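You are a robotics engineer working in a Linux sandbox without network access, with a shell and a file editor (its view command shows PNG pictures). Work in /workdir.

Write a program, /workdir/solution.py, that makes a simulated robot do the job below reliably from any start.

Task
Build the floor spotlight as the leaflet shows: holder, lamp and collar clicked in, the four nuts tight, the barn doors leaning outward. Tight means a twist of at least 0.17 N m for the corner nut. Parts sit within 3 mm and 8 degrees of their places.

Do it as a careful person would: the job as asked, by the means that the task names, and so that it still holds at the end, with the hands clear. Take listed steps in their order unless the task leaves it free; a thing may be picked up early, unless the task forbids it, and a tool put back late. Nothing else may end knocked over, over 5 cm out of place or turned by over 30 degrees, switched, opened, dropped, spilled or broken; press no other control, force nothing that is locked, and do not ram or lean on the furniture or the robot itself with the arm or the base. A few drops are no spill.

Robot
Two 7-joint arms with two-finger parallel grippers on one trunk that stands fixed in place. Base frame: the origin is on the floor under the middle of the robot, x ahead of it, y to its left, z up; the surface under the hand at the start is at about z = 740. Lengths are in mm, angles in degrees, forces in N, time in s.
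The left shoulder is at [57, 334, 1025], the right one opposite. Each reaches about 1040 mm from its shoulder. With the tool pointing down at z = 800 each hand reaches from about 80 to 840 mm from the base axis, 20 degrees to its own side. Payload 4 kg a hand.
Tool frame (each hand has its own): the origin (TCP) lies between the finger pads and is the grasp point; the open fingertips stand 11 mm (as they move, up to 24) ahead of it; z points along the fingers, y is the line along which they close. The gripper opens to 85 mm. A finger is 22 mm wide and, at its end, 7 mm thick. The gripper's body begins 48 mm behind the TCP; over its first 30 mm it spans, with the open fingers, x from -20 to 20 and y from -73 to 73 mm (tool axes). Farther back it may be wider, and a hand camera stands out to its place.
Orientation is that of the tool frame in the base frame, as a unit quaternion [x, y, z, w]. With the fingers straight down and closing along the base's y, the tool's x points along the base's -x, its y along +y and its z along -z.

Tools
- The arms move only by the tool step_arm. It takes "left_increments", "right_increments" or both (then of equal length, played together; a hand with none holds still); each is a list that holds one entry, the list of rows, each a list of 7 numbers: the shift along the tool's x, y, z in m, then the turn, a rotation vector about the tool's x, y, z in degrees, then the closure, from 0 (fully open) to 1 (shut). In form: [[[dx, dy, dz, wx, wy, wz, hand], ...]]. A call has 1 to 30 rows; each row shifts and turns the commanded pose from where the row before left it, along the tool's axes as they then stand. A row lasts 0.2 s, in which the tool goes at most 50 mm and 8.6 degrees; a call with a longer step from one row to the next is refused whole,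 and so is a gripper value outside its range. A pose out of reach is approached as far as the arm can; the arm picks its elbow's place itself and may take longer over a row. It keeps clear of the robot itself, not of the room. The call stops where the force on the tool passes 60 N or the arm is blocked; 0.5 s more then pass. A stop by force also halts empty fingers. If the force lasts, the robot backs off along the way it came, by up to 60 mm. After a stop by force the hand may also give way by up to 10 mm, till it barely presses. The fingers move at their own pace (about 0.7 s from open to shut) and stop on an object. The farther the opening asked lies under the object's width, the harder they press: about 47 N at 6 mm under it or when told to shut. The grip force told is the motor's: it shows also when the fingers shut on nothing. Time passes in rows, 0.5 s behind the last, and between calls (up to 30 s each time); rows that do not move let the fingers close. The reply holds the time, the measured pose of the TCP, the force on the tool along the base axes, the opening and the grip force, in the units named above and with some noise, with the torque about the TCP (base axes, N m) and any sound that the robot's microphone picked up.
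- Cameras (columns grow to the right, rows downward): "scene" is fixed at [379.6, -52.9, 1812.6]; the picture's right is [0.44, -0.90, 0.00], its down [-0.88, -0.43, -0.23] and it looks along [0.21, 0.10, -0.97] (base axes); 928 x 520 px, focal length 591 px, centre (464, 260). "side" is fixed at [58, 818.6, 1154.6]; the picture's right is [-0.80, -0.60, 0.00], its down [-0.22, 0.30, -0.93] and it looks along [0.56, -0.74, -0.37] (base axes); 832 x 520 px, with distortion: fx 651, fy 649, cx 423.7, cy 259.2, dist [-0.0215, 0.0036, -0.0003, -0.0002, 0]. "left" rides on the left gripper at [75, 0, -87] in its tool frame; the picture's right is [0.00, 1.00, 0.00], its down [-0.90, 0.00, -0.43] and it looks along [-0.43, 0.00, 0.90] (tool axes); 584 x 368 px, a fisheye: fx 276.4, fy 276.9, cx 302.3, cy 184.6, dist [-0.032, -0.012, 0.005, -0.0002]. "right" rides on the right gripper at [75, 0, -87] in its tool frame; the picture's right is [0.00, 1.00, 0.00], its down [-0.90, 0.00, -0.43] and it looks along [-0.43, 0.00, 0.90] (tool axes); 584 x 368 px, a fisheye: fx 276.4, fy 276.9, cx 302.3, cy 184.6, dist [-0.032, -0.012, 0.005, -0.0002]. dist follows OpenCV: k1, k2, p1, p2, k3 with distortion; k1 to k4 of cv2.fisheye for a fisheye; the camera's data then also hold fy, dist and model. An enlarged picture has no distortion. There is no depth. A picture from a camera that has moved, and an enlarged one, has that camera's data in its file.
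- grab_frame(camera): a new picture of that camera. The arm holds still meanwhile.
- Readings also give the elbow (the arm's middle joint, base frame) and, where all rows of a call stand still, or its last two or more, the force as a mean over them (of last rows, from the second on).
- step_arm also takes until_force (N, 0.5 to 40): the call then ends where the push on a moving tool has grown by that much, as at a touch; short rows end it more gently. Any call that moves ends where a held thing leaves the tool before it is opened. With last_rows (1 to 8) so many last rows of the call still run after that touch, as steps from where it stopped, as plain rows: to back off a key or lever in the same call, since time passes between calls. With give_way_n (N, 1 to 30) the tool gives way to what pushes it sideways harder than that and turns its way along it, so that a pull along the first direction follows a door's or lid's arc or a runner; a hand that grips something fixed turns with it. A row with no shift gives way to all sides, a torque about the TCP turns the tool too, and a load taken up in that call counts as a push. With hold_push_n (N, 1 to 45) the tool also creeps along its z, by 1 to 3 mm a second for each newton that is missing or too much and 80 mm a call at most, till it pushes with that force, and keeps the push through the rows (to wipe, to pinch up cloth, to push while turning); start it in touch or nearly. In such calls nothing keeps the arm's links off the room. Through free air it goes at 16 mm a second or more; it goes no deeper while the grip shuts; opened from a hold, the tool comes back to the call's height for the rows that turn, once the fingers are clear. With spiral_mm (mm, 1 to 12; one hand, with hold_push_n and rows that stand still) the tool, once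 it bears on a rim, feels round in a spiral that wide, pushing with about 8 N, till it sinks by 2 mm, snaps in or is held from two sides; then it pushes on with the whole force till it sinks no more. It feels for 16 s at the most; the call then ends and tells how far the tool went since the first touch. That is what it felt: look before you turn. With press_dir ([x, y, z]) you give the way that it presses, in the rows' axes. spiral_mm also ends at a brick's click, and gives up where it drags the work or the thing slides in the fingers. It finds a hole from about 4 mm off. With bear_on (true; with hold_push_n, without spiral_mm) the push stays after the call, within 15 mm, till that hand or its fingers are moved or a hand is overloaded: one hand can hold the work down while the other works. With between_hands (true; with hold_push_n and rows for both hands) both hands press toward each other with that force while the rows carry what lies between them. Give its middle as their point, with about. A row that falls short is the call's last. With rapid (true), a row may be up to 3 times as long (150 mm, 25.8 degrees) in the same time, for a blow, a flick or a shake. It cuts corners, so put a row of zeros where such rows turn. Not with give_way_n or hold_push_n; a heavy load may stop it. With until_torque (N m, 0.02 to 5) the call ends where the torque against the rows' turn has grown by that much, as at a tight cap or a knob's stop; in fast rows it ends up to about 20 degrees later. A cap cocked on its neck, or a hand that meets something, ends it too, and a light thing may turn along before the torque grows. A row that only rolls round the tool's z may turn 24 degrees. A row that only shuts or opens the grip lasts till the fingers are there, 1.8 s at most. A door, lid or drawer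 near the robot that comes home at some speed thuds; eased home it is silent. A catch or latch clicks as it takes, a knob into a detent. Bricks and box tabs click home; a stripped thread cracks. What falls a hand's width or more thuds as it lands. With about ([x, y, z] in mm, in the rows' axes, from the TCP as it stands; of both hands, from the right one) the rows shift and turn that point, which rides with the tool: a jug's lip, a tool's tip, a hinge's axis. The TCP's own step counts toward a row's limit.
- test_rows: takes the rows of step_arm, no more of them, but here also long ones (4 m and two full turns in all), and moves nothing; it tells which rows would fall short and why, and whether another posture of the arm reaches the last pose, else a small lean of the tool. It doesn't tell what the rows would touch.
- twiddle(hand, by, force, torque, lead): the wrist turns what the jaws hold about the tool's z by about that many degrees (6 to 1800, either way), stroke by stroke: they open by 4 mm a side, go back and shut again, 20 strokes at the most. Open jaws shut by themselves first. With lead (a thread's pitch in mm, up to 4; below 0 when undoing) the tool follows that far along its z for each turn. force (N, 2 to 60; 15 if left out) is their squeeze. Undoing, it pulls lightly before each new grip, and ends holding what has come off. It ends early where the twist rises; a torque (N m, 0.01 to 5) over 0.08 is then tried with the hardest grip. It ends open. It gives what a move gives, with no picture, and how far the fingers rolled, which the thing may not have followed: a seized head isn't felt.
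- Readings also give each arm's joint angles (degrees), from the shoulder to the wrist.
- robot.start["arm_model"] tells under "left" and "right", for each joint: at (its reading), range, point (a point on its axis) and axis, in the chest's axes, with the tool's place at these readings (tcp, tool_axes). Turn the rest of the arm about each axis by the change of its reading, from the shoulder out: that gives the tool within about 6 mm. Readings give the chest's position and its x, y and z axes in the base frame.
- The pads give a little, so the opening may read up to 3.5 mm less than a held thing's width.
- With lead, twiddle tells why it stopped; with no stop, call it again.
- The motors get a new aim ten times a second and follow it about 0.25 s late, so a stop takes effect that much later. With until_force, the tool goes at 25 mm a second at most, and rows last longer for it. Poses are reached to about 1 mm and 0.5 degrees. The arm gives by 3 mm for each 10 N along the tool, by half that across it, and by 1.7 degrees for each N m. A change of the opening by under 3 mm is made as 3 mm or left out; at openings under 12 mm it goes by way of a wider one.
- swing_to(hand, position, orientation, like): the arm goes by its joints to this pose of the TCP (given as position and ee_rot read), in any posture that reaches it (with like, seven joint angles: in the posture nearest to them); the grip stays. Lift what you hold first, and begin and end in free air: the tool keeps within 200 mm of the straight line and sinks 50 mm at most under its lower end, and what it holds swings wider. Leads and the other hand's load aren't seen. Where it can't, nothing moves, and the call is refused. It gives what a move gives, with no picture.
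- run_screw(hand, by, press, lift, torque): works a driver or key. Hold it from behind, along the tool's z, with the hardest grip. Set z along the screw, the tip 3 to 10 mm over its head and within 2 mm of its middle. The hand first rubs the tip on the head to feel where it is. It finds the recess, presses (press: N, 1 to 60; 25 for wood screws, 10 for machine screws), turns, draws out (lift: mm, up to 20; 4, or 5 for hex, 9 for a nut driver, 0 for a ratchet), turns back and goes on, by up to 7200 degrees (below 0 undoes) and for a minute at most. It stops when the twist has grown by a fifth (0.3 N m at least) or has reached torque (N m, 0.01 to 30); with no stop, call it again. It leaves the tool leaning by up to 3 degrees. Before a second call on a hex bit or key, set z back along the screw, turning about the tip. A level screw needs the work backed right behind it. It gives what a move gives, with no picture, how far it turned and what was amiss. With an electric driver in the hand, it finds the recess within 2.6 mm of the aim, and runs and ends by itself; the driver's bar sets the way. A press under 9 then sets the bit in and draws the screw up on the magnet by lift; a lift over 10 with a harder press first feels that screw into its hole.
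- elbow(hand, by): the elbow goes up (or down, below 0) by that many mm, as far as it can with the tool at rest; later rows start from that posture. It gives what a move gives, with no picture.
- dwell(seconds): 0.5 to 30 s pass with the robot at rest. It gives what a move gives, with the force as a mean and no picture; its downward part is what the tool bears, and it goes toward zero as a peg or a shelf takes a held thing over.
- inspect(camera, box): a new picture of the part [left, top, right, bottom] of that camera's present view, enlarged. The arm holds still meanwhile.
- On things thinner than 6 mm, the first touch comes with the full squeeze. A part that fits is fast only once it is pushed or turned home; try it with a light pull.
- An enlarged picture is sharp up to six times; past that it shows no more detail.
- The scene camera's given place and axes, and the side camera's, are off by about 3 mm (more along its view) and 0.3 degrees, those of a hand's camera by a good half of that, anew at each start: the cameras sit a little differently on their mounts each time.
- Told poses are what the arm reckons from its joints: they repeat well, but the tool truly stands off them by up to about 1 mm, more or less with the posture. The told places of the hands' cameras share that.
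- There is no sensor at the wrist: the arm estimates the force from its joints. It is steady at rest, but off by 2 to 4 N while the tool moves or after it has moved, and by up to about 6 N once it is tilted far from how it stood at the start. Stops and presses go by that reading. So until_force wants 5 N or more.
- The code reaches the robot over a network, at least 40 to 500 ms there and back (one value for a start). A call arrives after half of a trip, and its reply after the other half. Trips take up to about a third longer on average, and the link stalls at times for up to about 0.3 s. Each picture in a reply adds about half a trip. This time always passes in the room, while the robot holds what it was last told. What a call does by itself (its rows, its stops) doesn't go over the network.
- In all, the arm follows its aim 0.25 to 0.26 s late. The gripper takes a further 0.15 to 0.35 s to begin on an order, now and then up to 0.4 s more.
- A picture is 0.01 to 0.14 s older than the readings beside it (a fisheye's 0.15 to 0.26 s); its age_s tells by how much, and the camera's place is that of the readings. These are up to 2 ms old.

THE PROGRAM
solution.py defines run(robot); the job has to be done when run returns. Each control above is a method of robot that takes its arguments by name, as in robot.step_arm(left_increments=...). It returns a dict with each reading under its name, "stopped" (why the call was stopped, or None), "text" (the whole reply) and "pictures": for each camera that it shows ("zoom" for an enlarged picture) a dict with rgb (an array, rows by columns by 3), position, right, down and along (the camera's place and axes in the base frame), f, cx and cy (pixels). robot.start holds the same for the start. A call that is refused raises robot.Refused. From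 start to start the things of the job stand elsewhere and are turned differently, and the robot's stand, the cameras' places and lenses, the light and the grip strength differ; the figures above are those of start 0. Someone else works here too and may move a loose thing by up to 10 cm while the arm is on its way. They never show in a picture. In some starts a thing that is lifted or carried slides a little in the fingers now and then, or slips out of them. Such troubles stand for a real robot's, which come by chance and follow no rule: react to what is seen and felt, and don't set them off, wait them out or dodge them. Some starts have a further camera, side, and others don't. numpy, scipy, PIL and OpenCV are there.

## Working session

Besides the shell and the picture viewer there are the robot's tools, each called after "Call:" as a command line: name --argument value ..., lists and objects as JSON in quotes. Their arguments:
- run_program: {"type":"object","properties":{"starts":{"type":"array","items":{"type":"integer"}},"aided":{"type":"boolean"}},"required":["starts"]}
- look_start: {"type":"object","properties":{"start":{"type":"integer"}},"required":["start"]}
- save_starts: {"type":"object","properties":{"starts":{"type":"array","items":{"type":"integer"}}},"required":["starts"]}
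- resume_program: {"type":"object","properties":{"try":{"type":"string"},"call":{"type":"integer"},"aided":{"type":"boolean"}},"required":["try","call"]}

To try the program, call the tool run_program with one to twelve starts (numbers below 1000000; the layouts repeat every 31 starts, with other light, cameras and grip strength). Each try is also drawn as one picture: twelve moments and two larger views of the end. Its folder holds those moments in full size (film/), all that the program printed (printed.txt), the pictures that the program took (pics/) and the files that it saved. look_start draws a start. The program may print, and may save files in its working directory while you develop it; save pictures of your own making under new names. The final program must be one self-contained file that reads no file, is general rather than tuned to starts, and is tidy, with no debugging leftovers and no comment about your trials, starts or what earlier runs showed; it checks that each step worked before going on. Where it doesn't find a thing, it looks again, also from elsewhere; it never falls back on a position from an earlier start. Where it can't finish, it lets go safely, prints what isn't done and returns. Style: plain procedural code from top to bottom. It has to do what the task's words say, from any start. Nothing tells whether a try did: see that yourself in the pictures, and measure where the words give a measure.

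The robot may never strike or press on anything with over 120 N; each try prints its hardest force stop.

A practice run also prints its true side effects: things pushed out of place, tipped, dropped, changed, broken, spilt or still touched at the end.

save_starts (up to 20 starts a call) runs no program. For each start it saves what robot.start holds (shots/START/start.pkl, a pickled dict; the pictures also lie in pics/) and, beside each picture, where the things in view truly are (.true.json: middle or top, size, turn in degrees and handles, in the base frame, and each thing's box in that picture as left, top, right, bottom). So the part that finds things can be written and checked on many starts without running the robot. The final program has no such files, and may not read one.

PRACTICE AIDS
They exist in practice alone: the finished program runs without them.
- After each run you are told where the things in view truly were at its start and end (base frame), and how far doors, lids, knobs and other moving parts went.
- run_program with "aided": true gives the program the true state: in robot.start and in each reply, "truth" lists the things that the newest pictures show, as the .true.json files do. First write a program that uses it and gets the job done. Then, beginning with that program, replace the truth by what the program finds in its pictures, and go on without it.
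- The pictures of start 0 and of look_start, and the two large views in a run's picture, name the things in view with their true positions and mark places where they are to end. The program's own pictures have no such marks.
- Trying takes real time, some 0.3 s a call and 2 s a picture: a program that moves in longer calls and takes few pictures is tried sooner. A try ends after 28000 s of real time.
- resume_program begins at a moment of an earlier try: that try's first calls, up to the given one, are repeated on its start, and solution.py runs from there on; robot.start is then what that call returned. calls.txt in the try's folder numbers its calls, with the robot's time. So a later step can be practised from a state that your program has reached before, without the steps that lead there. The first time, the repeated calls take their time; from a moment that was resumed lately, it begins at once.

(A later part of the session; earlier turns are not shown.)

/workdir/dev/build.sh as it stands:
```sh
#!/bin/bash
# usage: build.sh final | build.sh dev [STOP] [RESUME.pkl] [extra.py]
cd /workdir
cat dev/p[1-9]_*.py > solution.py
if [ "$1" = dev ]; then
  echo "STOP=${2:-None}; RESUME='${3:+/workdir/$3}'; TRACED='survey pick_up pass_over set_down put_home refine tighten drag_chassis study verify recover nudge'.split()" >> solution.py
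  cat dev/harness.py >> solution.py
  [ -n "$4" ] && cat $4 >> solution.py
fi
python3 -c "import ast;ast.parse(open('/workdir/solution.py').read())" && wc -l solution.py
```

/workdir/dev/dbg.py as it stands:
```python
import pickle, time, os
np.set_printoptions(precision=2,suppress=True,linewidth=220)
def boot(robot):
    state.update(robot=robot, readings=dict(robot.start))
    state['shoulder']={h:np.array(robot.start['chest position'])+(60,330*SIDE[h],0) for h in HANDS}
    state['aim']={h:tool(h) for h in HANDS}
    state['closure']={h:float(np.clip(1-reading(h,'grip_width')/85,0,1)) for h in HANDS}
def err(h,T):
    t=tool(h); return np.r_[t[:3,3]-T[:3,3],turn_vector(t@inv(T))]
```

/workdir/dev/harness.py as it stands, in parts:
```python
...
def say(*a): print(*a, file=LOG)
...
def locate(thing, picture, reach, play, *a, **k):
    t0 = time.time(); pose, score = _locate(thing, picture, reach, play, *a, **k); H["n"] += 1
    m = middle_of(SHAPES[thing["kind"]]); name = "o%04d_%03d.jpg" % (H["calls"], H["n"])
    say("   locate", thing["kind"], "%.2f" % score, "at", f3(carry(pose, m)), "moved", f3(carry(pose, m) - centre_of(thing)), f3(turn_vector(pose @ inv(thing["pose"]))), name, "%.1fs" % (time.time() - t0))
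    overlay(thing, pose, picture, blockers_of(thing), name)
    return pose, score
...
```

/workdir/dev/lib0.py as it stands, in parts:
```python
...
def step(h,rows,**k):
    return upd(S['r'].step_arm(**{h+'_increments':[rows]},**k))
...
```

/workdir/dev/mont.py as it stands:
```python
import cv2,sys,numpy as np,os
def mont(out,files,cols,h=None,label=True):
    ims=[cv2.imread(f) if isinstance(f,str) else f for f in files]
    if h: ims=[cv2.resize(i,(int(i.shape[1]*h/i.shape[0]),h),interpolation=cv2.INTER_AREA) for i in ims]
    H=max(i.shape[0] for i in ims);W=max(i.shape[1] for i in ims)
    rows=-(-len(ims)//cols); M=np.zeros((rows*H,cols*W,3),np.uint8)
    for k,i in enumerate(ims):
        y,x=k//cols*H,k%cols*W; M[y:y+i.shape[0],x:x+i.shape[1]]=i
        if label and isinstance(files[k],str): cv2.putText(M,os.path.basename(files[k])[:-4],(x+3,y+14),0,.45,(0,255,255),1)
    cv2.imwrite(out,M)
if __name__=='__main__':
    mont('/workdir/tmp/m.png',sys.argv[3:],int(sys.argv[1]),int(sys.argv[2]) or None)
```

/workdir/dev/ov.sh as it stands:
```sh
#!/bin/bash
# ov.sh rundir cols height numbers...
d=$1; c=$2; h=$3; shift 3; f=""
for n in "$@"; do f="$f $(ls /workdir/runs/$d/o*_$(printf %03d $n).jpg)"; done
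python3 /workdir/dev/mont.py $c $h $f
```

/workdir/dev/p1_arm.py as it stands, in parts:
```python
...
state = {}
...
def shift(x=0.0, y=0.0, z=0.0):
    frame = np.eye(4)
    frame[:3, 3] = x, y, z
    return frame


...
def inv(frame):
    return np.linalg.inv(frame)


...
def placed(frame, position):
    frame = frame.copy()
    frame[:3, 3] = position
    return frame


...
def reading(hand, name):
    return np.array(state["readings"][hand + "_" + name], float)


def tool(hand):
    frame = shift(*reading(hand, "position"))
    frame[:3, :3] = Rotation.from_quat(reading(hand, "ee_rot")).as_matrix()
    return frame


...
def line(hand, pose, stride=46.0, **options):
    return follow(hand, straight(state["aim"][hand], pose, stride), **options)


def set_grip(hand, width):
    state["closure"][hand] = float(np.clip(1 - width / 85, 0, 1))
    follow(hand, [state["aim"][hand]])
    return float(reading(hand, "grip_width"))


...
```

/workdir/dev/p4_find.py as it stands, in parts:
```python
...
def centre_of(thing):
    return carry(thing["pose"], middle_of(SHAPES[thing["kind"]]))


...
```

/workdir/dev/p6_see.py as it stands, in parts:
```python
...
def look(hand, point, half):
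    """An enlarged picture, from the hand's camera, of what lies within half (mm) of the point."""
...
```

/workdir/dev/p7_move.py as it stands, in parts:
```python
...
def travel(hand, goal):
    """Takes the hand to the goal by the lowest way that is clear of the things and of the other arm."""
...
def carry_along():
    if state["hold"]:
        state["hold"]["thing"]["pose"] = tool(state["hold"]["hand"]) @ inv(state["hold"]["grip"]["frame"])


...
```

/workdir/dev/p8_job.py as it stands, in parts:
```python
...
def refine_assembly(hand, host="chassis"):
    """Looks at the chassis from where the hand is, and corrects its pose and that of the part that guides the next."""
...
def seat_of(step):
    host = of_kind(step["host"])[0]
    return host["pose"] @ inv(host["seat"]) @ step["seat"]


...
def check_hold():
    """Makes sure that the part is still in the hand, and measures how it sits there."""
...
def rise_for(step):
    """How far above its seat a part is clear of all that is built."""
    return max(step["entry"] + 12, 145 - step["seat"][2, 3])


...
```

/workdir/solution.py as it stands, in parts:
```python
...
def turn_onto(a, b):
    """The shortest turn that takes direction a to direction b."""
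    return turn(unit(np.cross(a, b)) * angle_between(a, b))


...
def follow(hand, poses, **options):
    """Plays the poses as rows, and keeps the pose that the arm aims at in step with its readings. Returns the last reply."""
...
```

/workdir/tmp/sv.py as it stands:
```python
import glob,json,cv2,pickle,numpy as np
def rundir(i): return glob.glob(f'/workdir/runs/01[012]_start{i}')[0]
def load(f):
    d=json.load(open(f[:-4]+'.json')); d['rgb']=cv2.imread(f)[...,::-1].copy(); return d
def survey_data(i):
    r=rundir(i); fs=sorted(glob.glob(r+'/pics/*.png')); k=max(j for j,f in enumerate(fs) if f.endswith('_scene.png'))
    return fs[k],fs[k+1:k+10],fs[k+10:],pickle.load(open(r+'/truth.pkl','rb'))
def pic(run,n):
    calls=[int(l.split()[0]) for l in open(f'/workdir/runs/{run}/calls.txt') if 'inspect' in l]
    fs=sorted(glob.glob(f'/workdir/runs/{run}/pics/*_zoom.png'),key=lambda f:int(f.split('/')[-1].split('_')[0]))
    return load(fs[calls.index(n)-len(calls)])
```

Call:
resume_program --try "runs/016_start0" --call 126 --aided true

```text
start 0: the program ran to its end; ended at 275 s after 24 calls; force stops 0; side effects: none; picture: runs/018_start0/film.png
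truly, at the start (base frame, mm): spotlight chassis middle [624.0, 108.0, 806.0], turned -72.0 degrees; reflector middle [621.0, 503.0, 755.0], turned 59.0 degrees; spill ring middle [886.0, 372.0, 750.0], turned 56.0 degrees; louvred panel middle [473.0, 249.0, 786.0], turned -77.0 degrees; plain panel middle [514.0, 259.0, 786.0], turned -77.0 degrees; louvred panel middle [555.0, 269.0, 786.0], turned -77.0 degrees; plain panel middle [596.0, 278.0, 786.0], turned -77.0 degrees; lens mount middle [743.0, -72.0, 755.0], turned -77.0 degrees; stepped lens middle [799.0, 79.0, 749.0], turned 167.0 degrees; amber filter middle [658.0, -283.0, 752.0], turned -155.0 degrees; barn door leaf middle [437.0, 162.0, 744.0], turned -72.0 degrees; barn door leaf middle [733.0, 290.0, 744.0], turned 31.0 degrees; barn door leaf middle [499.0, 63.0, 744.0], turned -175.0 degrees; barn door leaf middle [493.0, 487.0, 744.0], turned 9.0 degrees; lamp holder middle [421.0, 254.0, 752.0], turned -21.0 degrees; lamp capsule middle [747.0, 174.0, 747.0], turned 23.0 degrees
truly, at the end (base frame, mm): spotlight chassis middle [624.0, 108.0, 806.0], turned -72.0 degrees; reflector middle [623.0, 107.0, 789.0], turned 2.0 degrees; spill ring middle [886.0, 372.0, 750.0], turned 56.0 degrees; louvred panel middle [473.0, 249.0, 786.0], turned -77.0 degrees; plain panel middle [514.0, 259.0, 786.0], turned -77.0 degrees; louvred panel middle [555.0, 269.0, 786.0], turned -77.0 degrees; plain panel middle [596.0, 278.0, 786.0], turned -77.0 degrees; lens mount middle [743.0, -72.0, 755.0], turned -77.0 degrees; stepped lens middle [799.0, 79.0, 749.0], turned 167.0 degrees; amber filter middle [658.0, -283.0, 752.0], turned -155.0 degrees; barn door leaf middle [437.0, 162.0, 744.0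], turned -72.0 degrees; barn door leaf middle [733.0, 290.0, 744.0], turned 31.0 degrees; barn door leaf middle [499.0, 63.0, 744.0], turned -175.0 degrees; barn door leaf middle [493.0, 487.0, 744.0], turned 9.0 degrees; lamp holder middle [624.0, 108.0, 786.0], turned -20.0 degrees; lamp capsule middle [625.0, 108.0, 810.0], turned 30.0 degrees
[623.1 108.7 840.2] [0.8 0.3 1.1] [-0.07  0.18  0.03] 24.0  | stops so far: 1 
[623.1 108.5 838.5] [1.  0.8 1.1] [-0.18  0.2   0.06] 24.0  | stops so far: 1 
[623.5 108.7 838.6] [-1.8 -1.5 11.8] [-0.28  0.32  0.07] 14.8  | stops so far: 1 
[623.7 108.6 838.6] [-1.7 -1.4 11.2] [-0.14  0.35  0.01] 14.8  | stops so far: 1 
[623.6 108.5 838.6] [-2.6 -0.8 12.6] [-0.23  0.4   0.05] 14.8  | stops so far: 1 
[621.6 106.1 832.8] [-2.7 -1.5  3.1] [-0.45  0.33  0.02] 14.8  | heard: pop | stops so far: 1 SNAP
[{'name': 'lamp capsule', 'centre': [625.0, 108.0, 812.0], 'size': [15.0, 15.0, 43.0], 'yaw': 13.0, 'tilt': 3, 'foot_top_z': [791.0, 834.0]}]
[621.9 107.2 833. ] [-2.3 -1.4  1.2] [-0.3   0.27  0.04] 14.8  | stops so far: 1 
[622.1 107.4 863.3] [ 0.  -0.5 -0.1] [-0.06  0.09  0.17] 24.4  | stops so far: 1 
[{'name': 'lamp capsule', 'centre': [627.0, 109.0, 811.0], 'size': [15.0, 15.0, 43.0], 'yaw': 32.0, 'tilt': 7, 'foot_top_z': [789.0, 834.0]}]
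[622.1 107.3 863.1] [ 0.  -0.5 -0.3] [-0.06  0.09  0.18] 0.0  | stops so far: 1 
[621.9 108.1 858.9] [2.1 0.4 0.4] [-0.06  0.32  0.18] 0.0  | stops so far: 1 
[623.6 108.3 856.2] [1.4 0.8 1.4] [-0.09  0.18  0.24] 0.0  | stops so far: 1 | stopped in row 6 (right hand): the force on the tool changed by as much as was asked; the commanded pose now lies on the row's line, as far along as the tool got 
[624.8 109.1 854.7] [ 3.1  1.1 19.5] [-0.09  0.17  0.15] 0.0  | heard: snap | stops so far: 1 SNAP
[626.1 109.6 853.5] [ 2.2 -0.2 30.1] [0.05 0.17 0.1 ] 0.0  | stops so far: 1 
[626.5 109.7 852.9] [ 0.1 -1.2 37.6] [-0.03  0.2   0.06] 0.0  | stops so far: 1 
[626.5 110.  852.8] [ 0.1 -1.6 44.7] [-0.02  0.19  0.06] 0.0  | stops so far: 1 
[{'name': 'lamp capsule', 'centre': [628.0, 110.0, 809.0], 'size': [15.0, 15.0, 43.0], 'yaw': 36.0, 'tilt': 15, 'foot_top_z': [786.0, 832.0]}]
[623.1 108.1 861.9] [2.1 0.8 0.3] [-0.12  0.31  0.07] 0.0  | stops so far: 1 
[{'name': 'lamp capsule', 'centre': [625.0, 108.0, 810.0], 'size': [15.0, 15.0, 43.0], 'yaw': 30.0, 'tilt': 2, 'foot_top_z': [788.0, 832.0]}]
```

```bash
cd /workdir && cat dev/p1_arm.py dev/dbg.py > solution.py && cat >> solution.py <<'EOF'
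_call=call
def call(c,**a):
    r=_call(c,**a); h='right'; t=r['text']; i=t.find('chest axes')
    if c=='grab_frame': print('   ',[(t['centre'],t['tilt'],t['yaw']) for t in r['truth'] if 'capsule' in t['name']])
    else: print({k:v for k,v in a.items() if 'incr' not in k},reading(h,'position'),reading(h,'ft_force'),reading(h,'grip_width'),t[t.find('\n',i):][:90].replace('\n',' | '))
    return r
def lamp(): call('grab_frame',camera='scene')
def run(robot):
    boot(robot); h='right'; state['closure'][h]=1
    G=tool(h)
    for f in (6,10,14,20):
        line(h,placed(G,G[:3,3]-Z*(12+f)),2,until_force=f)
        call('dwell',seconds=1)
        A=state['aim'][h]=tool(h)
        line(h,shift(z=4)@A,2); lamp()
    line(h,shift(z=-20)@G,2,until_force=6)
    set_grip(h,24); call('dwell',seconds=1); lamp()
    set_grip(h,0); A=tool(h); line(h,shift(z=4)@A,2); lamp()
EOF
```

```text
(no output)
```

Call:
resume_program --try "runs/015_start0" --call 112 --aided true

```text
start 0: the program ran to its end; ended at 238 s after 23 calls; force stops 0; side effects: sp lamp is still touched; picture: runs/019_start0/film.png
truly, at the start (base frame, mm): spotlight chassis middle [624.0, 108.0, 806.0], turned -72.0 degrees; reflector middle [621.0, 503.0, 755.0], turned 59.0 degrees; spill ring middle [886.0, 372.0, 750.0], turned 56.0 degrees; louvred panel middle [473.0, 249.0, 786.0], turned -77.0 degrees; plain panel middle [514.0, 259.0, 786.0], turned -77.0 degrees; louvred panel middle [555.0, 269.0, 786.0], turned -77.0 degrees; plain panel middle [596.0, 278.0, 786.0], turned -77.0 degrees; lens mount middle [743.0, -72.0, 755.0], turned -77.0 degrees; stepped lens middle [799.0, 79.0, 749.0], turned 167.0 degrees; amber filter middle [658.0, -283.0, 752.0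], turned -155.0 degrees; barn door leaf middle [437.0, 162.0, 744.0], turned -72.0 degrees; barn door leaf middle [733.0, 290.0, 744.0], turned 31.0 degrees; barn door leaf middle [499.0, 63.0, 744.0], turned -175.0 degrees; barn door leaf middle [493.0, 487.0, 744.0], turned 9.0 degrees; lamp holder middle [421.0, 254.0, 752.0], turned -21.0 degrees; lamp capsule middle [747.0, 174.0, 747.0], turned 23.0 degrees
truly, at the end (base frame, mm): spotlight chassis middle [624.0, 108.0, 806.0], turned -72.0 degrees; reflector middle [624.0, 108.0, 789.0], turned 2.0 degrees; spill ring middle [886.0, 372.0, 750.0], turned 56.0 degrees; louvred panel middle [473.0, 249.0, 786.0], turned -77.0 degrees; plain panel middle [514.0, 259.0, 786.0], turned -77.0 degrees; louvred panel middle [555.0, 269.0, 786.0], turned -77.0 degrees; plain panel middle [596.0, 278.0, 786.0], turned -77.0 degrees; lens mount middle [743.0, -72.0, 755.0], turned -77.0 degrees; stepped lens middle [799.0, 79.0, 749.0], turned 167.0 degrees; amber filter middle [658.0, -283.0, 752.0], turned -155.0 degrees; barn door leaf middle [437.0, 162.0, 744.0], turned -72.0 degrees; barn door leaf middle [733.0, 290.0, 744.0], turned 31.0 degrees; barn door leaf middle [499.0, 63.0, 744.0], turned -175.0 degrees; barn door leaf middle [493.0, 487.0, 744.0], turned 9.0 degrees; lamp holder middle [623.0, 108.0, 786.0], turned -19.0 degrees; lamp capsule middle [623.0, 108.0, 814.0], turned -171.0 degrees
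{'until_force': 6} [624.8 108.9 841. ] [0.3 0.6 0. ] 14.4  | stopped in row 10 (right hand): the force on the tool changed by as much as was asked; th
{'seconds': 1} [624.8 108.8 841. ] [ 0.3  0.5 -0.2] 14.4 ]
{} [624.3 108.9 844.9] [-0.4  1.   0.8] 14.4 ]
    [([623.0, 108.0, 815.0], 1, -171.0)]
{'until_force': 10} [625.  109.  840.8] [-0.5  0.6  1.4] 14.4  | stopped in row 8 (right hand): the force on the tool changed by as much as was asked; the
{'seconds': 1} [624.4 109.  840.6] [1.4 0.6 0.9] 14.4 ]
{} [624.3 109.4 845.2] [1.6 0.2 0.5] 14.4 ]
    [([623.0, 108.0, 815.0], 0, -171.0)]
{'until_force': 14} [625.  109.4 839.8] [ 0.5 -0.2  2.7] 14.4  | stopped in row 10 (right hand): the force on the tool changed by as much as was asked; th
{'seconds': 1} [624.8 109.  839.8] [1.9 0.4 1.2] 14.4 ]
{} [624.1 108.8 842.9] [ 0.6  0.3 -0.1] 14.4 ]
    [([623.0, 108.0, 813.0], 1, -171.0)]
{'until_force': 20} [625.6 109.  839.6] [2.  1.6 0.3] 14.4  | stopped in row 12 (right hand): the force on the tool changed by as much as was asked; th
{'seconds': 1} [625.3 109.2 839.6] [3.4 1.3 1.4] 14.4 ]
{} [624.6 109.  841.6] [ 3.2  2.  -1.7] 14.4 ]
    [([623.0, 108.0, 812.0], 2, -171.0)]
{'until_force': 6} [625.  109.  839.5] [ 2.2  0.7 -0.2] 14.4  | stopped in row 6 (right hand): the force on the tool changed by as much as was asked; the
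{} [623.8 109.2 839.2] [ 0.7  1.3 -0.9] 24.4 ]
{'seconds': 1} [623.9 109.2 839.3] [ 0.6  1.2 -1. ] 24.4 ]
    [([624.0, 108.0, 810.0], 1, -171.0)]
{} [623.9 109.2 839.3] [ 0.6  1.3 -0.8] 14.8 ]
{} [623.7 109.1 843.6] [ 0.7  1.9 -0.2] 14.8 ]
    [([623.0, 108.0, 814.0], 1, -171.0)]
```

```bash
cd /workdir && python3 - <<'EOF'
s=open('solution.py').read(); s=s[:s.index('def run(robot)')]
s=s.replace("if 'capsule' in t['name']","if 'lamp' in t['name']")
s+='''def run(robot):
    boot(robot); h='right'; state['closure'][h]=1
    top=np.array([623.3,108.8,740+33.6+13+43-.3]); T=tool(h); T=turn_onto(T[:3,2],-Z)@T
    G=placed(T,top+Z*24.1)
    for d in (8,6): line(h,shift(z=d)@G)
    line(h,shift(z=-5)@G,2,until_force=6)
    for f in (10,15,20,25,30,35,40,45,45):
        for k in range(2):
            A=state['aim'][h]; d=(G[:3,3]-tool(h)[:3,3])*(1,1,0)
            follow(h,[shift(*d*min(1,j/3))@A for j in range(1,7)],hold_push_n=f)
        lamp()
    line(h,shift(z=70)@state['aim'][h]); lamp()
'''
open('solution.py','w').write(s)
EOF
```

```text
(no output)
```

Call:
resume_program --try "runs/016_start0" --call 126 --aided true

```text
start 0: the program ran to its end; ended at 280 s after 32 calls; force stops 0; side effects: none; picture: runs/020_start0/film.png
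truly, at the start (base frame, mm): spotlight chassis middle [624.0, 108.0, 806.0], turned -72.0 degrees; reflector middle [621.0, 503.0, 755.0], turned 59.0 degrees; spill ring middle [886.0, 372.0, 750.0], turned 56.0 degrees; louvred panel middle [473.0, 249.0, 786.0], turned -77.0 degrees; plain panel middle [514.0, 259.0, 786.0], turned -77.0 degrees; louvred panel middle [555.0, 269.0, 786.0], turned -77.0 degrees; plain panel middle [596.0, 278.0, 786.0], turned -77.0 degrees; lens mount middle [743.0, -72.0, 755.0], turned -77.0 degrees; stepped lens middle [799.0, 79.0, 749.0], turned 167.0 degrees; amber filter middle [658.0, -283.0, 752.0], turned -155.0 degrees; barn door leaf middle [437.0, 162.0, 744.0], turned -72.0 degrees; barn door leaf middle [733.0, 290.0, 744.0], turned 31.0 degrees; barn door leaf middle [499.0, 63.0, 744.0], turned -175.0 degrees; barn door leaf middle [493.0, 487.0, 744.0], turned 9.0 degrees; lamp holder middle [421.0, 254.0, 752.0], turned -21.0 degrees; lamp capsule middle [747.0, 174.0, 747.0], turned 23.0 degrees
truly, at the end (base frame, mm): spotlight chassis middle [624.0, 108.0, 806.0], turned -72.0 degrees; reflector middle [624.0, 108.0, 789.0], turned 2.0 degrees; spill ring middle [886.0, 372.0, 750.0], turned 56.0 degrees; louvred panel middle [473.0, 249.0, 786.0], turned -77.0 degrees; plain panel middle [514.0, 259.0, 786.0], turned -77.0 degrees; louvred panel middle [555.0, 269.0, 786.0], turned -77.0 degrees; plain panel middle [596.0, 278.0, 786.0], turned -77.0 degrees; lens mount middle [743.0, -72.0, 755.0], turned -77.0 degrees; stepped lens middle [799.0, 79.0, 749.0], turned 167.0 degrees; amber filter middle [658.0, -283.0, 752.0], turned -155.0 degrees; barn door leaf middle [437.0, 162.0, 744.0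], turned -72.0 degrees; barn door leaf middle [733.0, 290.0, 744.0], turned 31.0 degrees; barn door leaf middle [499.0, 63.0, 744.0], turned -175.0 degrees; barn door leaf middle [493.0, 487.0, 744.0], turned 9.0 degrees; lamp holder middle [624.0, 108.0, 787.0], turned -18.0 degrees; lamp capsule middle [625.0, 109.0, 809.0], turned -170.0 degrees
: 1 | stopped in row 6 (right hand): the force on the tool changed by as much a
{'hold_push_n': 10} [624.1 109.3 854.6] [ 1.5  1.3 10.6] 0.0  | stops so far: 1
{'hold_push_n': 10} [623.2 109.  854.5] [ 1.6  1.3 10.4] 0.0  | stops so far: 1
    [([624.0, 108.0, 786.0], 0, -19.0), ([624.0, 108.0, 810.0], 1, -174.0)]
{'hold_push_n': 15} [623.7 108.8 854.5] [ 1.   1.  14.3] 0.0  | stops so far: 1
{'hold_push_n': 15} [623.5 108.5 854.4] [ 1.4  1.3 15.1] 0.0  | stops so far: 1
    [([624.0, 108.0, 786.0], 0, -19.0), ([624.0, 108.0, 810.0], 1, -174.0)]
{'hold_push_n': 20} [624.2 109.2 854.4] [ 1.   0.2 19.2] 0.0  | stops so far: 1
{'hold_push_n': 20} [623.6 109.3 854.4] [ 0.8  0.5 18.3] 0.0  | stops so far: 1
    [([624.0, 108.0, 786.0], 0, -19.0), ([624.0, 108.0, 810.0], 0, -174.0)]
{'hold_push_n': 25} [624.6 109.5 854. ] [ 1.  0. 25.] 0.0  | stops so far: 1
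{'hold_push_n': 25} [623.3 109.1 854.1] [ 1.2  0.3 26. ] 0.0  | stops so far: 1
    [([624.0, 108.0, 786.0], 0, -19.0), ([624.0, 108.0, 810.0], 1, -174.0)]
{'hold_push_n': 30} [625.4 108.8 853.8] [ 3.1  0.1 29.3] 0.0  | stops so far: 1
{'hold_push_n': 30} [622.5 109.4 854.1] [ 1.6 -0.1 30.7] 0.0  | stops so far: 1
    [([624.0, 108.0, 786.0], 0, -19.0), ([623.0, 108.0, 809.0], 0, -174.0)]
{'hold_push_n': 35} [623.  108.9 853.2] [ 1.1 -0.7 35.2] 0.0  | heard: snap | stops so far: 1
{'hold_push_n': 35} [623.2 108.9 853.2] [-0.3 -1.  35.4] 0.0  | stops so far: 1
    [([624.0, 108.0, 786.0], 0, -19.0), ([624.0, 108.0, 809.0], 1, -174.0)]
{'hold_push_n': 40} [623.3 108.9 853.1] [-0.8 -1.4 39.7] 0.0  | stops so far: 1
{'hold_push_n': 40} [623.4 109.  853.1] [-0.8 -1.4 39.7] 0.0  | stops so far: 1
    [([624.0, 108.0, 786.0], 1, -19.0), ([624.0, 108.0, 809.0], 1, -174.0)]
{'hold_push_n': 45} [624.2 109.6 853.8] [0.1 0.9 4.3] 0.0  | stops so far: 2 | stopped in row 6 (right hand): the arm was blocked; the commanded pose is
{'hold_push_n': 45} [628.4 112.3 853.4] [-5.5 -2.4 39.5] 0.0  | stops so far: 2
    [([624.0, 108.0, 787.0], 6, -19.0), ([626.0, 110.0, 809.0], 7, -172.0)]
{'hold_push_n': 45} [627.7 110.9 854.3] [-0.8  0.   4.6] 0.0  | stops so far: 3 | stopped in row 6 (right hand): the arm was blocked; the commanded pose is
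{'hold_push_n': 45} [629.9 113.5 853.9] [-2.9 -5.2 40.3] 0.0  | stops so far: 3
    [([625.0, 109.0, 787.0], 7, -18.0), ([627.0, 111.0, 809.0], 8, -170.0)]
{} [626.8 111.8 887.8] [0.6 0.6 0.5] 0.0  | stops so far: 3
    [([624.0, 108.0, 787.0], 3, -18.0), ([625.0, 109.0, 809.0], 3, -170.0)]
```

```bash
cd /workdir
cat > tmp/x_nut.py <<'EOF'
def put_home(step, way):
    hold = state["hold"]
    hand, thing, like = hold["hand"], hold["thing"], inv(seat_of(step)) @ way["pose"]
    travel(hand, shift(z=rise_for(step)) @ way["pose"] @ hold["grip"]["frame"])
    refine_assembly(hand, step["host"]); check_hold()
    goal = seat_of(step) @ like @ hold["grip"]["frame"]; say(hold['grip'])
    line(hand, shift(z=rise_for(step)) @ goal)
    for above in (9, 5, 2.5): line(hand, shift(z=step["entry"] + above) @ goal, 15)
    line(hand, shift(z=-3) @ goal, 3, until_force=6)
    say('left', tool(hand)[2,3]-goal[2,3])
    for k in range(10):
        carry_along()
        r = call("twiddle", hand=hand, by=360, force=15, torque=0.25, lead=1); state["aim"][hand] = tool(hand); state['closure'][hand]=1-reading(hand,'grip_width')/85
        say('left', tool(hand)[2,3]-goal[2,3], reading(hand,'torque'), reading(hand,'joint angles'))
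        pic = look(hand, centre_of(thing), 30)
        p,s = locate(thing, pic, 0, (.3,.3,3,1,1,1)); say('nut z', p[2,3]-seat_of(step)[2,3])
        if 'tight' in r['text'] or 'rose' in r['text'] or p[2,3]-seat_of(step)[2,3]<.3 and k>3: break
    raise KeyboardInterrupt
EOF
dev/build.sh dev 10 runs/015_start0/ck0279.pkl tmp/x_nut.py; ls runs/015_start0/ck*|tail -3
```

```text
1611 solution.py
runs/015_start0/ck0260.pkl
runs/015_start0/ck0267.pkl
runs/015_start0/ck0279.pkl
```

Call:
resume_program --try "runs/015_start0" --call 279 --aided true

```text
start 0: the program ran to its end; ended at 585 s after 14 calls; force stops 0; side effects: none; picture: runs/021_start0/film.png
truly, at the start (base frame, mm): spotlight chassis middle [624.0, 108.0, 806.0], turned -72.0 degrees; reflector middle [621.0, 503.0, 755.0], turned 59.0 degrees; spill ring middle [886.0, 372.0, 750.0], turned 56.0 degrees; louvred panel middle [473.0, 249.0, 786.0], turned -77.0 degrees; plain panel middle [514.0, 259.0, 786.0], turned -77.0 degrees; louvred panel middle [555.0, 269.0, 786.0], turned -77.0 degrees; plain panel middle [596.0, 278.0, 786.0], turned -77.0 degrees; lens mount middle [743.0, -72.0, 755.0], turned -77.0 degrees; stepped lens middle [799.0, 79.0, 749.0], turned 167.0 degrees; amber filter middle [658.0, -283.0, 752.0], turned -155.0 degrees; barn door leaf middle [437.0, 162.0, 744.0], turned -72.0 degrees; barn door leaf middle [733.0, 290.0, 744.0], turned 31.0 degrees; barn door leaf middle [499.0, 63.0, 744.0], turned -175.0 degrees; barn door leaf middle [493.0, 487.0, 744.0], turned 9.0 degrees; lamp holder middle [421.0, 254.0, 752.0], turned -21.0 degrees; lamp capsule middle [747.0, 174.0, 747.0], turned 23.0 degrees
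truly, at the end (base frame, mm): spotlight chassis middle [624.0, 108.0, 806.0], turned -72.0 degrees; reflector middle [623.0, 107.0, 789.0], turned 1.0 degrees; spill ring middle [624.0, 107.0, 808.0], turned 119.0 degrees; louvred panel middle [666.0, 122.0, 814.0], turned -72.0 degrees; plain panel middle [638.0, 66.0, 814.0], turned 18.0 degrees; louvred panel middle [581.0, 94.0, 814.0], turned -73.0 degrees; plain panel middle [609.0, 150.0, 814.0], turned 18.0 degrees; lens mount middle [624.0, 109.0, 861.0], turned -72.0 degrees; stepped lens middle [799.0, 79.0, 749.0], turned 167.0 degrees; amber filter middle [658.0, -283.0, 752.0], turned -155.0 degrees; barn door leaf middle [437.0, 162.0, 744.0], turned -72.0 degrees; barn door leaf middle [733.0, 290.0, 744.0], turned 31.0 degrees; barn door leaf middle [499.0, 63.0, 744.0], turned -175.0 degrees; barn door leaf middle [493.0, 487.0, 744.0], turned 9.0 degrees; lamp holder middle [624.0, 108.0, 786.0], turned -19.0 degrees; lamp capsule middle [623.0, 108.0, 810.0], turned -168.0 degrees
e(step, *a, **k)
  File "solution.py", line 1466, in advance
    pick_up(thing, way)
    ~~~~~~~^^^^^^^^^^^^
  File "solution.py", line 1570, in g
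    try: return f(*a, **k)
                ~^^^^^^^^^
  File "solution.py", line 1364, in pick_up
    state["hold"] = close_on(hand, thing, grip)
                    ~~~~~~~~^^^^^^^^^^^^^^^^^^^
  File "solution.py", line 1352, in close_on
    raise Trouble("the %s could not be gripped" % thing["kind"])
<run_path>.Trouble: the nut could not be gripped

calls 293 sim 585 real 779 cpu 8 steps 9
```

```bash
cd /workdir; cat runs/021_start0/log.txt | cut -c1-260 | head -50
```

```text
STEP 9 nut #279
  plan 1.5 first:left lean0 w22 gap19 gc0.8 last:left lean0 w22 gap7 gc0.8  3.6s
     line right err [-0.1 -0.2 0.4] [-0.1 -0.2 -0.0]
   travel right [197.0 -706.0 960.0] ways 1 lack 0 err [-0.1 -0.2 0.4] [-0.1 -0.2 -0.0] q3 27 11s
   travel left [585.9 -143.1 870.8] ways 2 lack 0 err [-0.1 -0.5 0.5] [-0.2 0.3 -0.5] q3 -11 8s
  > refine #285 t570 real756
   locate nut 0.86 at [599.5 -200.9 746.8] moved [-5.7 1.1 -0.2] [-0.0 0.0 0.2] o0287_001.jpg 0.1s
   locate nut 0.89 at [580.0 -142.1 747.0] moved [-6.0 1.0 -0.0] [0.0 0.0 0.1] o0287_002.jpg 0.0s
STEP 9 nut #287
  plan -1.5 first:left lean0 w22 gap19 gc0.8 last:left lean0 w22 gap7 gc0.8  3.4s
  > pick_up #287 t571 real762
   travel left [579.9 -142.1 800.7] ways 1 lack 0 err [0.6 0.1 0.4] [-0.3 0.1 0.1] q3 -11 2s
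   #290 t580 step_arm {'until_force': 8} [580.1 -142.3 769.8] F [-0.3 1.2 -0.7] w 30.8 
     line left err [0.1 -0.2 -0.9] [0.0 -0.2 -0.1]
   shut left 0.0 F [0.4 0.5 -0.7]
     line left err [-0.9 -0.5 -0.2] [0.0 -0.1 -0.0]
  !! pick_up the nut could not be gripped
Traceback (most recent call last):
  File "solution.py", line 1590, in run
    try: _run(robot)
         ~~~~^^^^^^^
  File "solution.py", line 1509, in run
    build()
    ~~~~~^^
  File "solution.py", line 1502, in build
    advance(step)
    ~~~~~~~^^^^^^
  File "solution.py", line 1580, in advance
    return _advance(step, *a, **k)
  File "solution.py", line 1466, in advance
    pick_up(thing, way)
    ~~~~~~~^^^^^^^^^^^^
  File "solution.py", line 1570, in g
    try: return f(*a, **k)
                ~^^^^^^^^^
  File "solution.py", line 1364, in pick_up
    state["hold"] = close_on(hand, thing, grip)
                    ~~~~~~~~^^^^^^^^^^^^^^^^^^^
  File "solution.py", line 1352, in close_on
    raise Trouble("the %s could not be gripped" % thing["kind"])
<run_path>.Trouble: the nut could not be gripped
```

```bash
cd /workdir; ls dev tmp; wc -l dev/*.py
```

```text
dev:
build.sh
dbg.py
e1.py
e2.py
e3.py
e4.py
e5.py
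e6.py
harness.py
kin_test.py
lib0.py
meas.py
mont.py
old_p1_arm.py
ov.sh
p1_arm.py
p2_mesh.py
p3_parts.py
p4_find.py
p5_plan.py
p6_see.py
p7_move.py
p8_job.py

tmp:
a.txt
b.txt
c0left.pkl
c1.py
d1.py
f1.py
f2.py
f3.py
f4.py
f5.py
g1.py
g2.py
geo0.pkl
h1.py
m.png
m1.py
m2.py
m3.py
m4.py
m5.py
m6.py
o4.png
s0.pkl
s0.png
s1.pkl
s1.png
s10.pkl
s10.png
s11.pkl
s11.png
s12.pkl
s12.png
s13.pkl
s13.png
s14.pkl
s14.png
s15.pkl
s15.png
s16.pkl
s16.png
s17.pkl
s17.png
s18.pkl
s18.png
s19.pkl
s19.png
s2.pkl
s2.png
s20.pkl
s20.png
s21.pkl
s21.png
s22.pkl
s22.png
s23.pkl
s23.png
s24.pkl
s24.png
s25.pkl
s25.png
s26.pkl
s26.png
s27.pkl
s27.png
s28.pkl
s28.png
s29.pkl
s29.png
s3.pkl
s3.png
s30.pkl
s30.png
s4.pkl
s4.png
s5.pkl
s5.png
s6.pkl
s6.png
s7.pkl
s7.png
s8.pkl
s8.png
s9.pkl
s9.png
sc0.png
sc12.png
sc16.png
sc4.png
sc8.png
sv.py
t1.py
tr.py
v1.py
v2.py
x_nut.py
     9 dev/dbg.py
    25 dev/e1.py
    46 dev/e2.py
    66 dev/e3.py
    34 dev/e4.py
    16 dev/e5.py
    23 dev/e6.py
    83 dev/harness.py
    24 dev/kin_test.py
    80 dev/lib0.py
    47 dev/meas.py
    12 dev/mont.py
   198 dev/old_p1_arm.py
   196 dev/p1_arm.py
   188 dev/p2_mesh.py
   147 dev/p3_parts.py
   258 dev/p4_find.py
   282 dev/p5_plan.py
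   111 dev/p6_see.py
    94 dev/p7_move.py
   233 dev/p8_job.py
  2172 total
```

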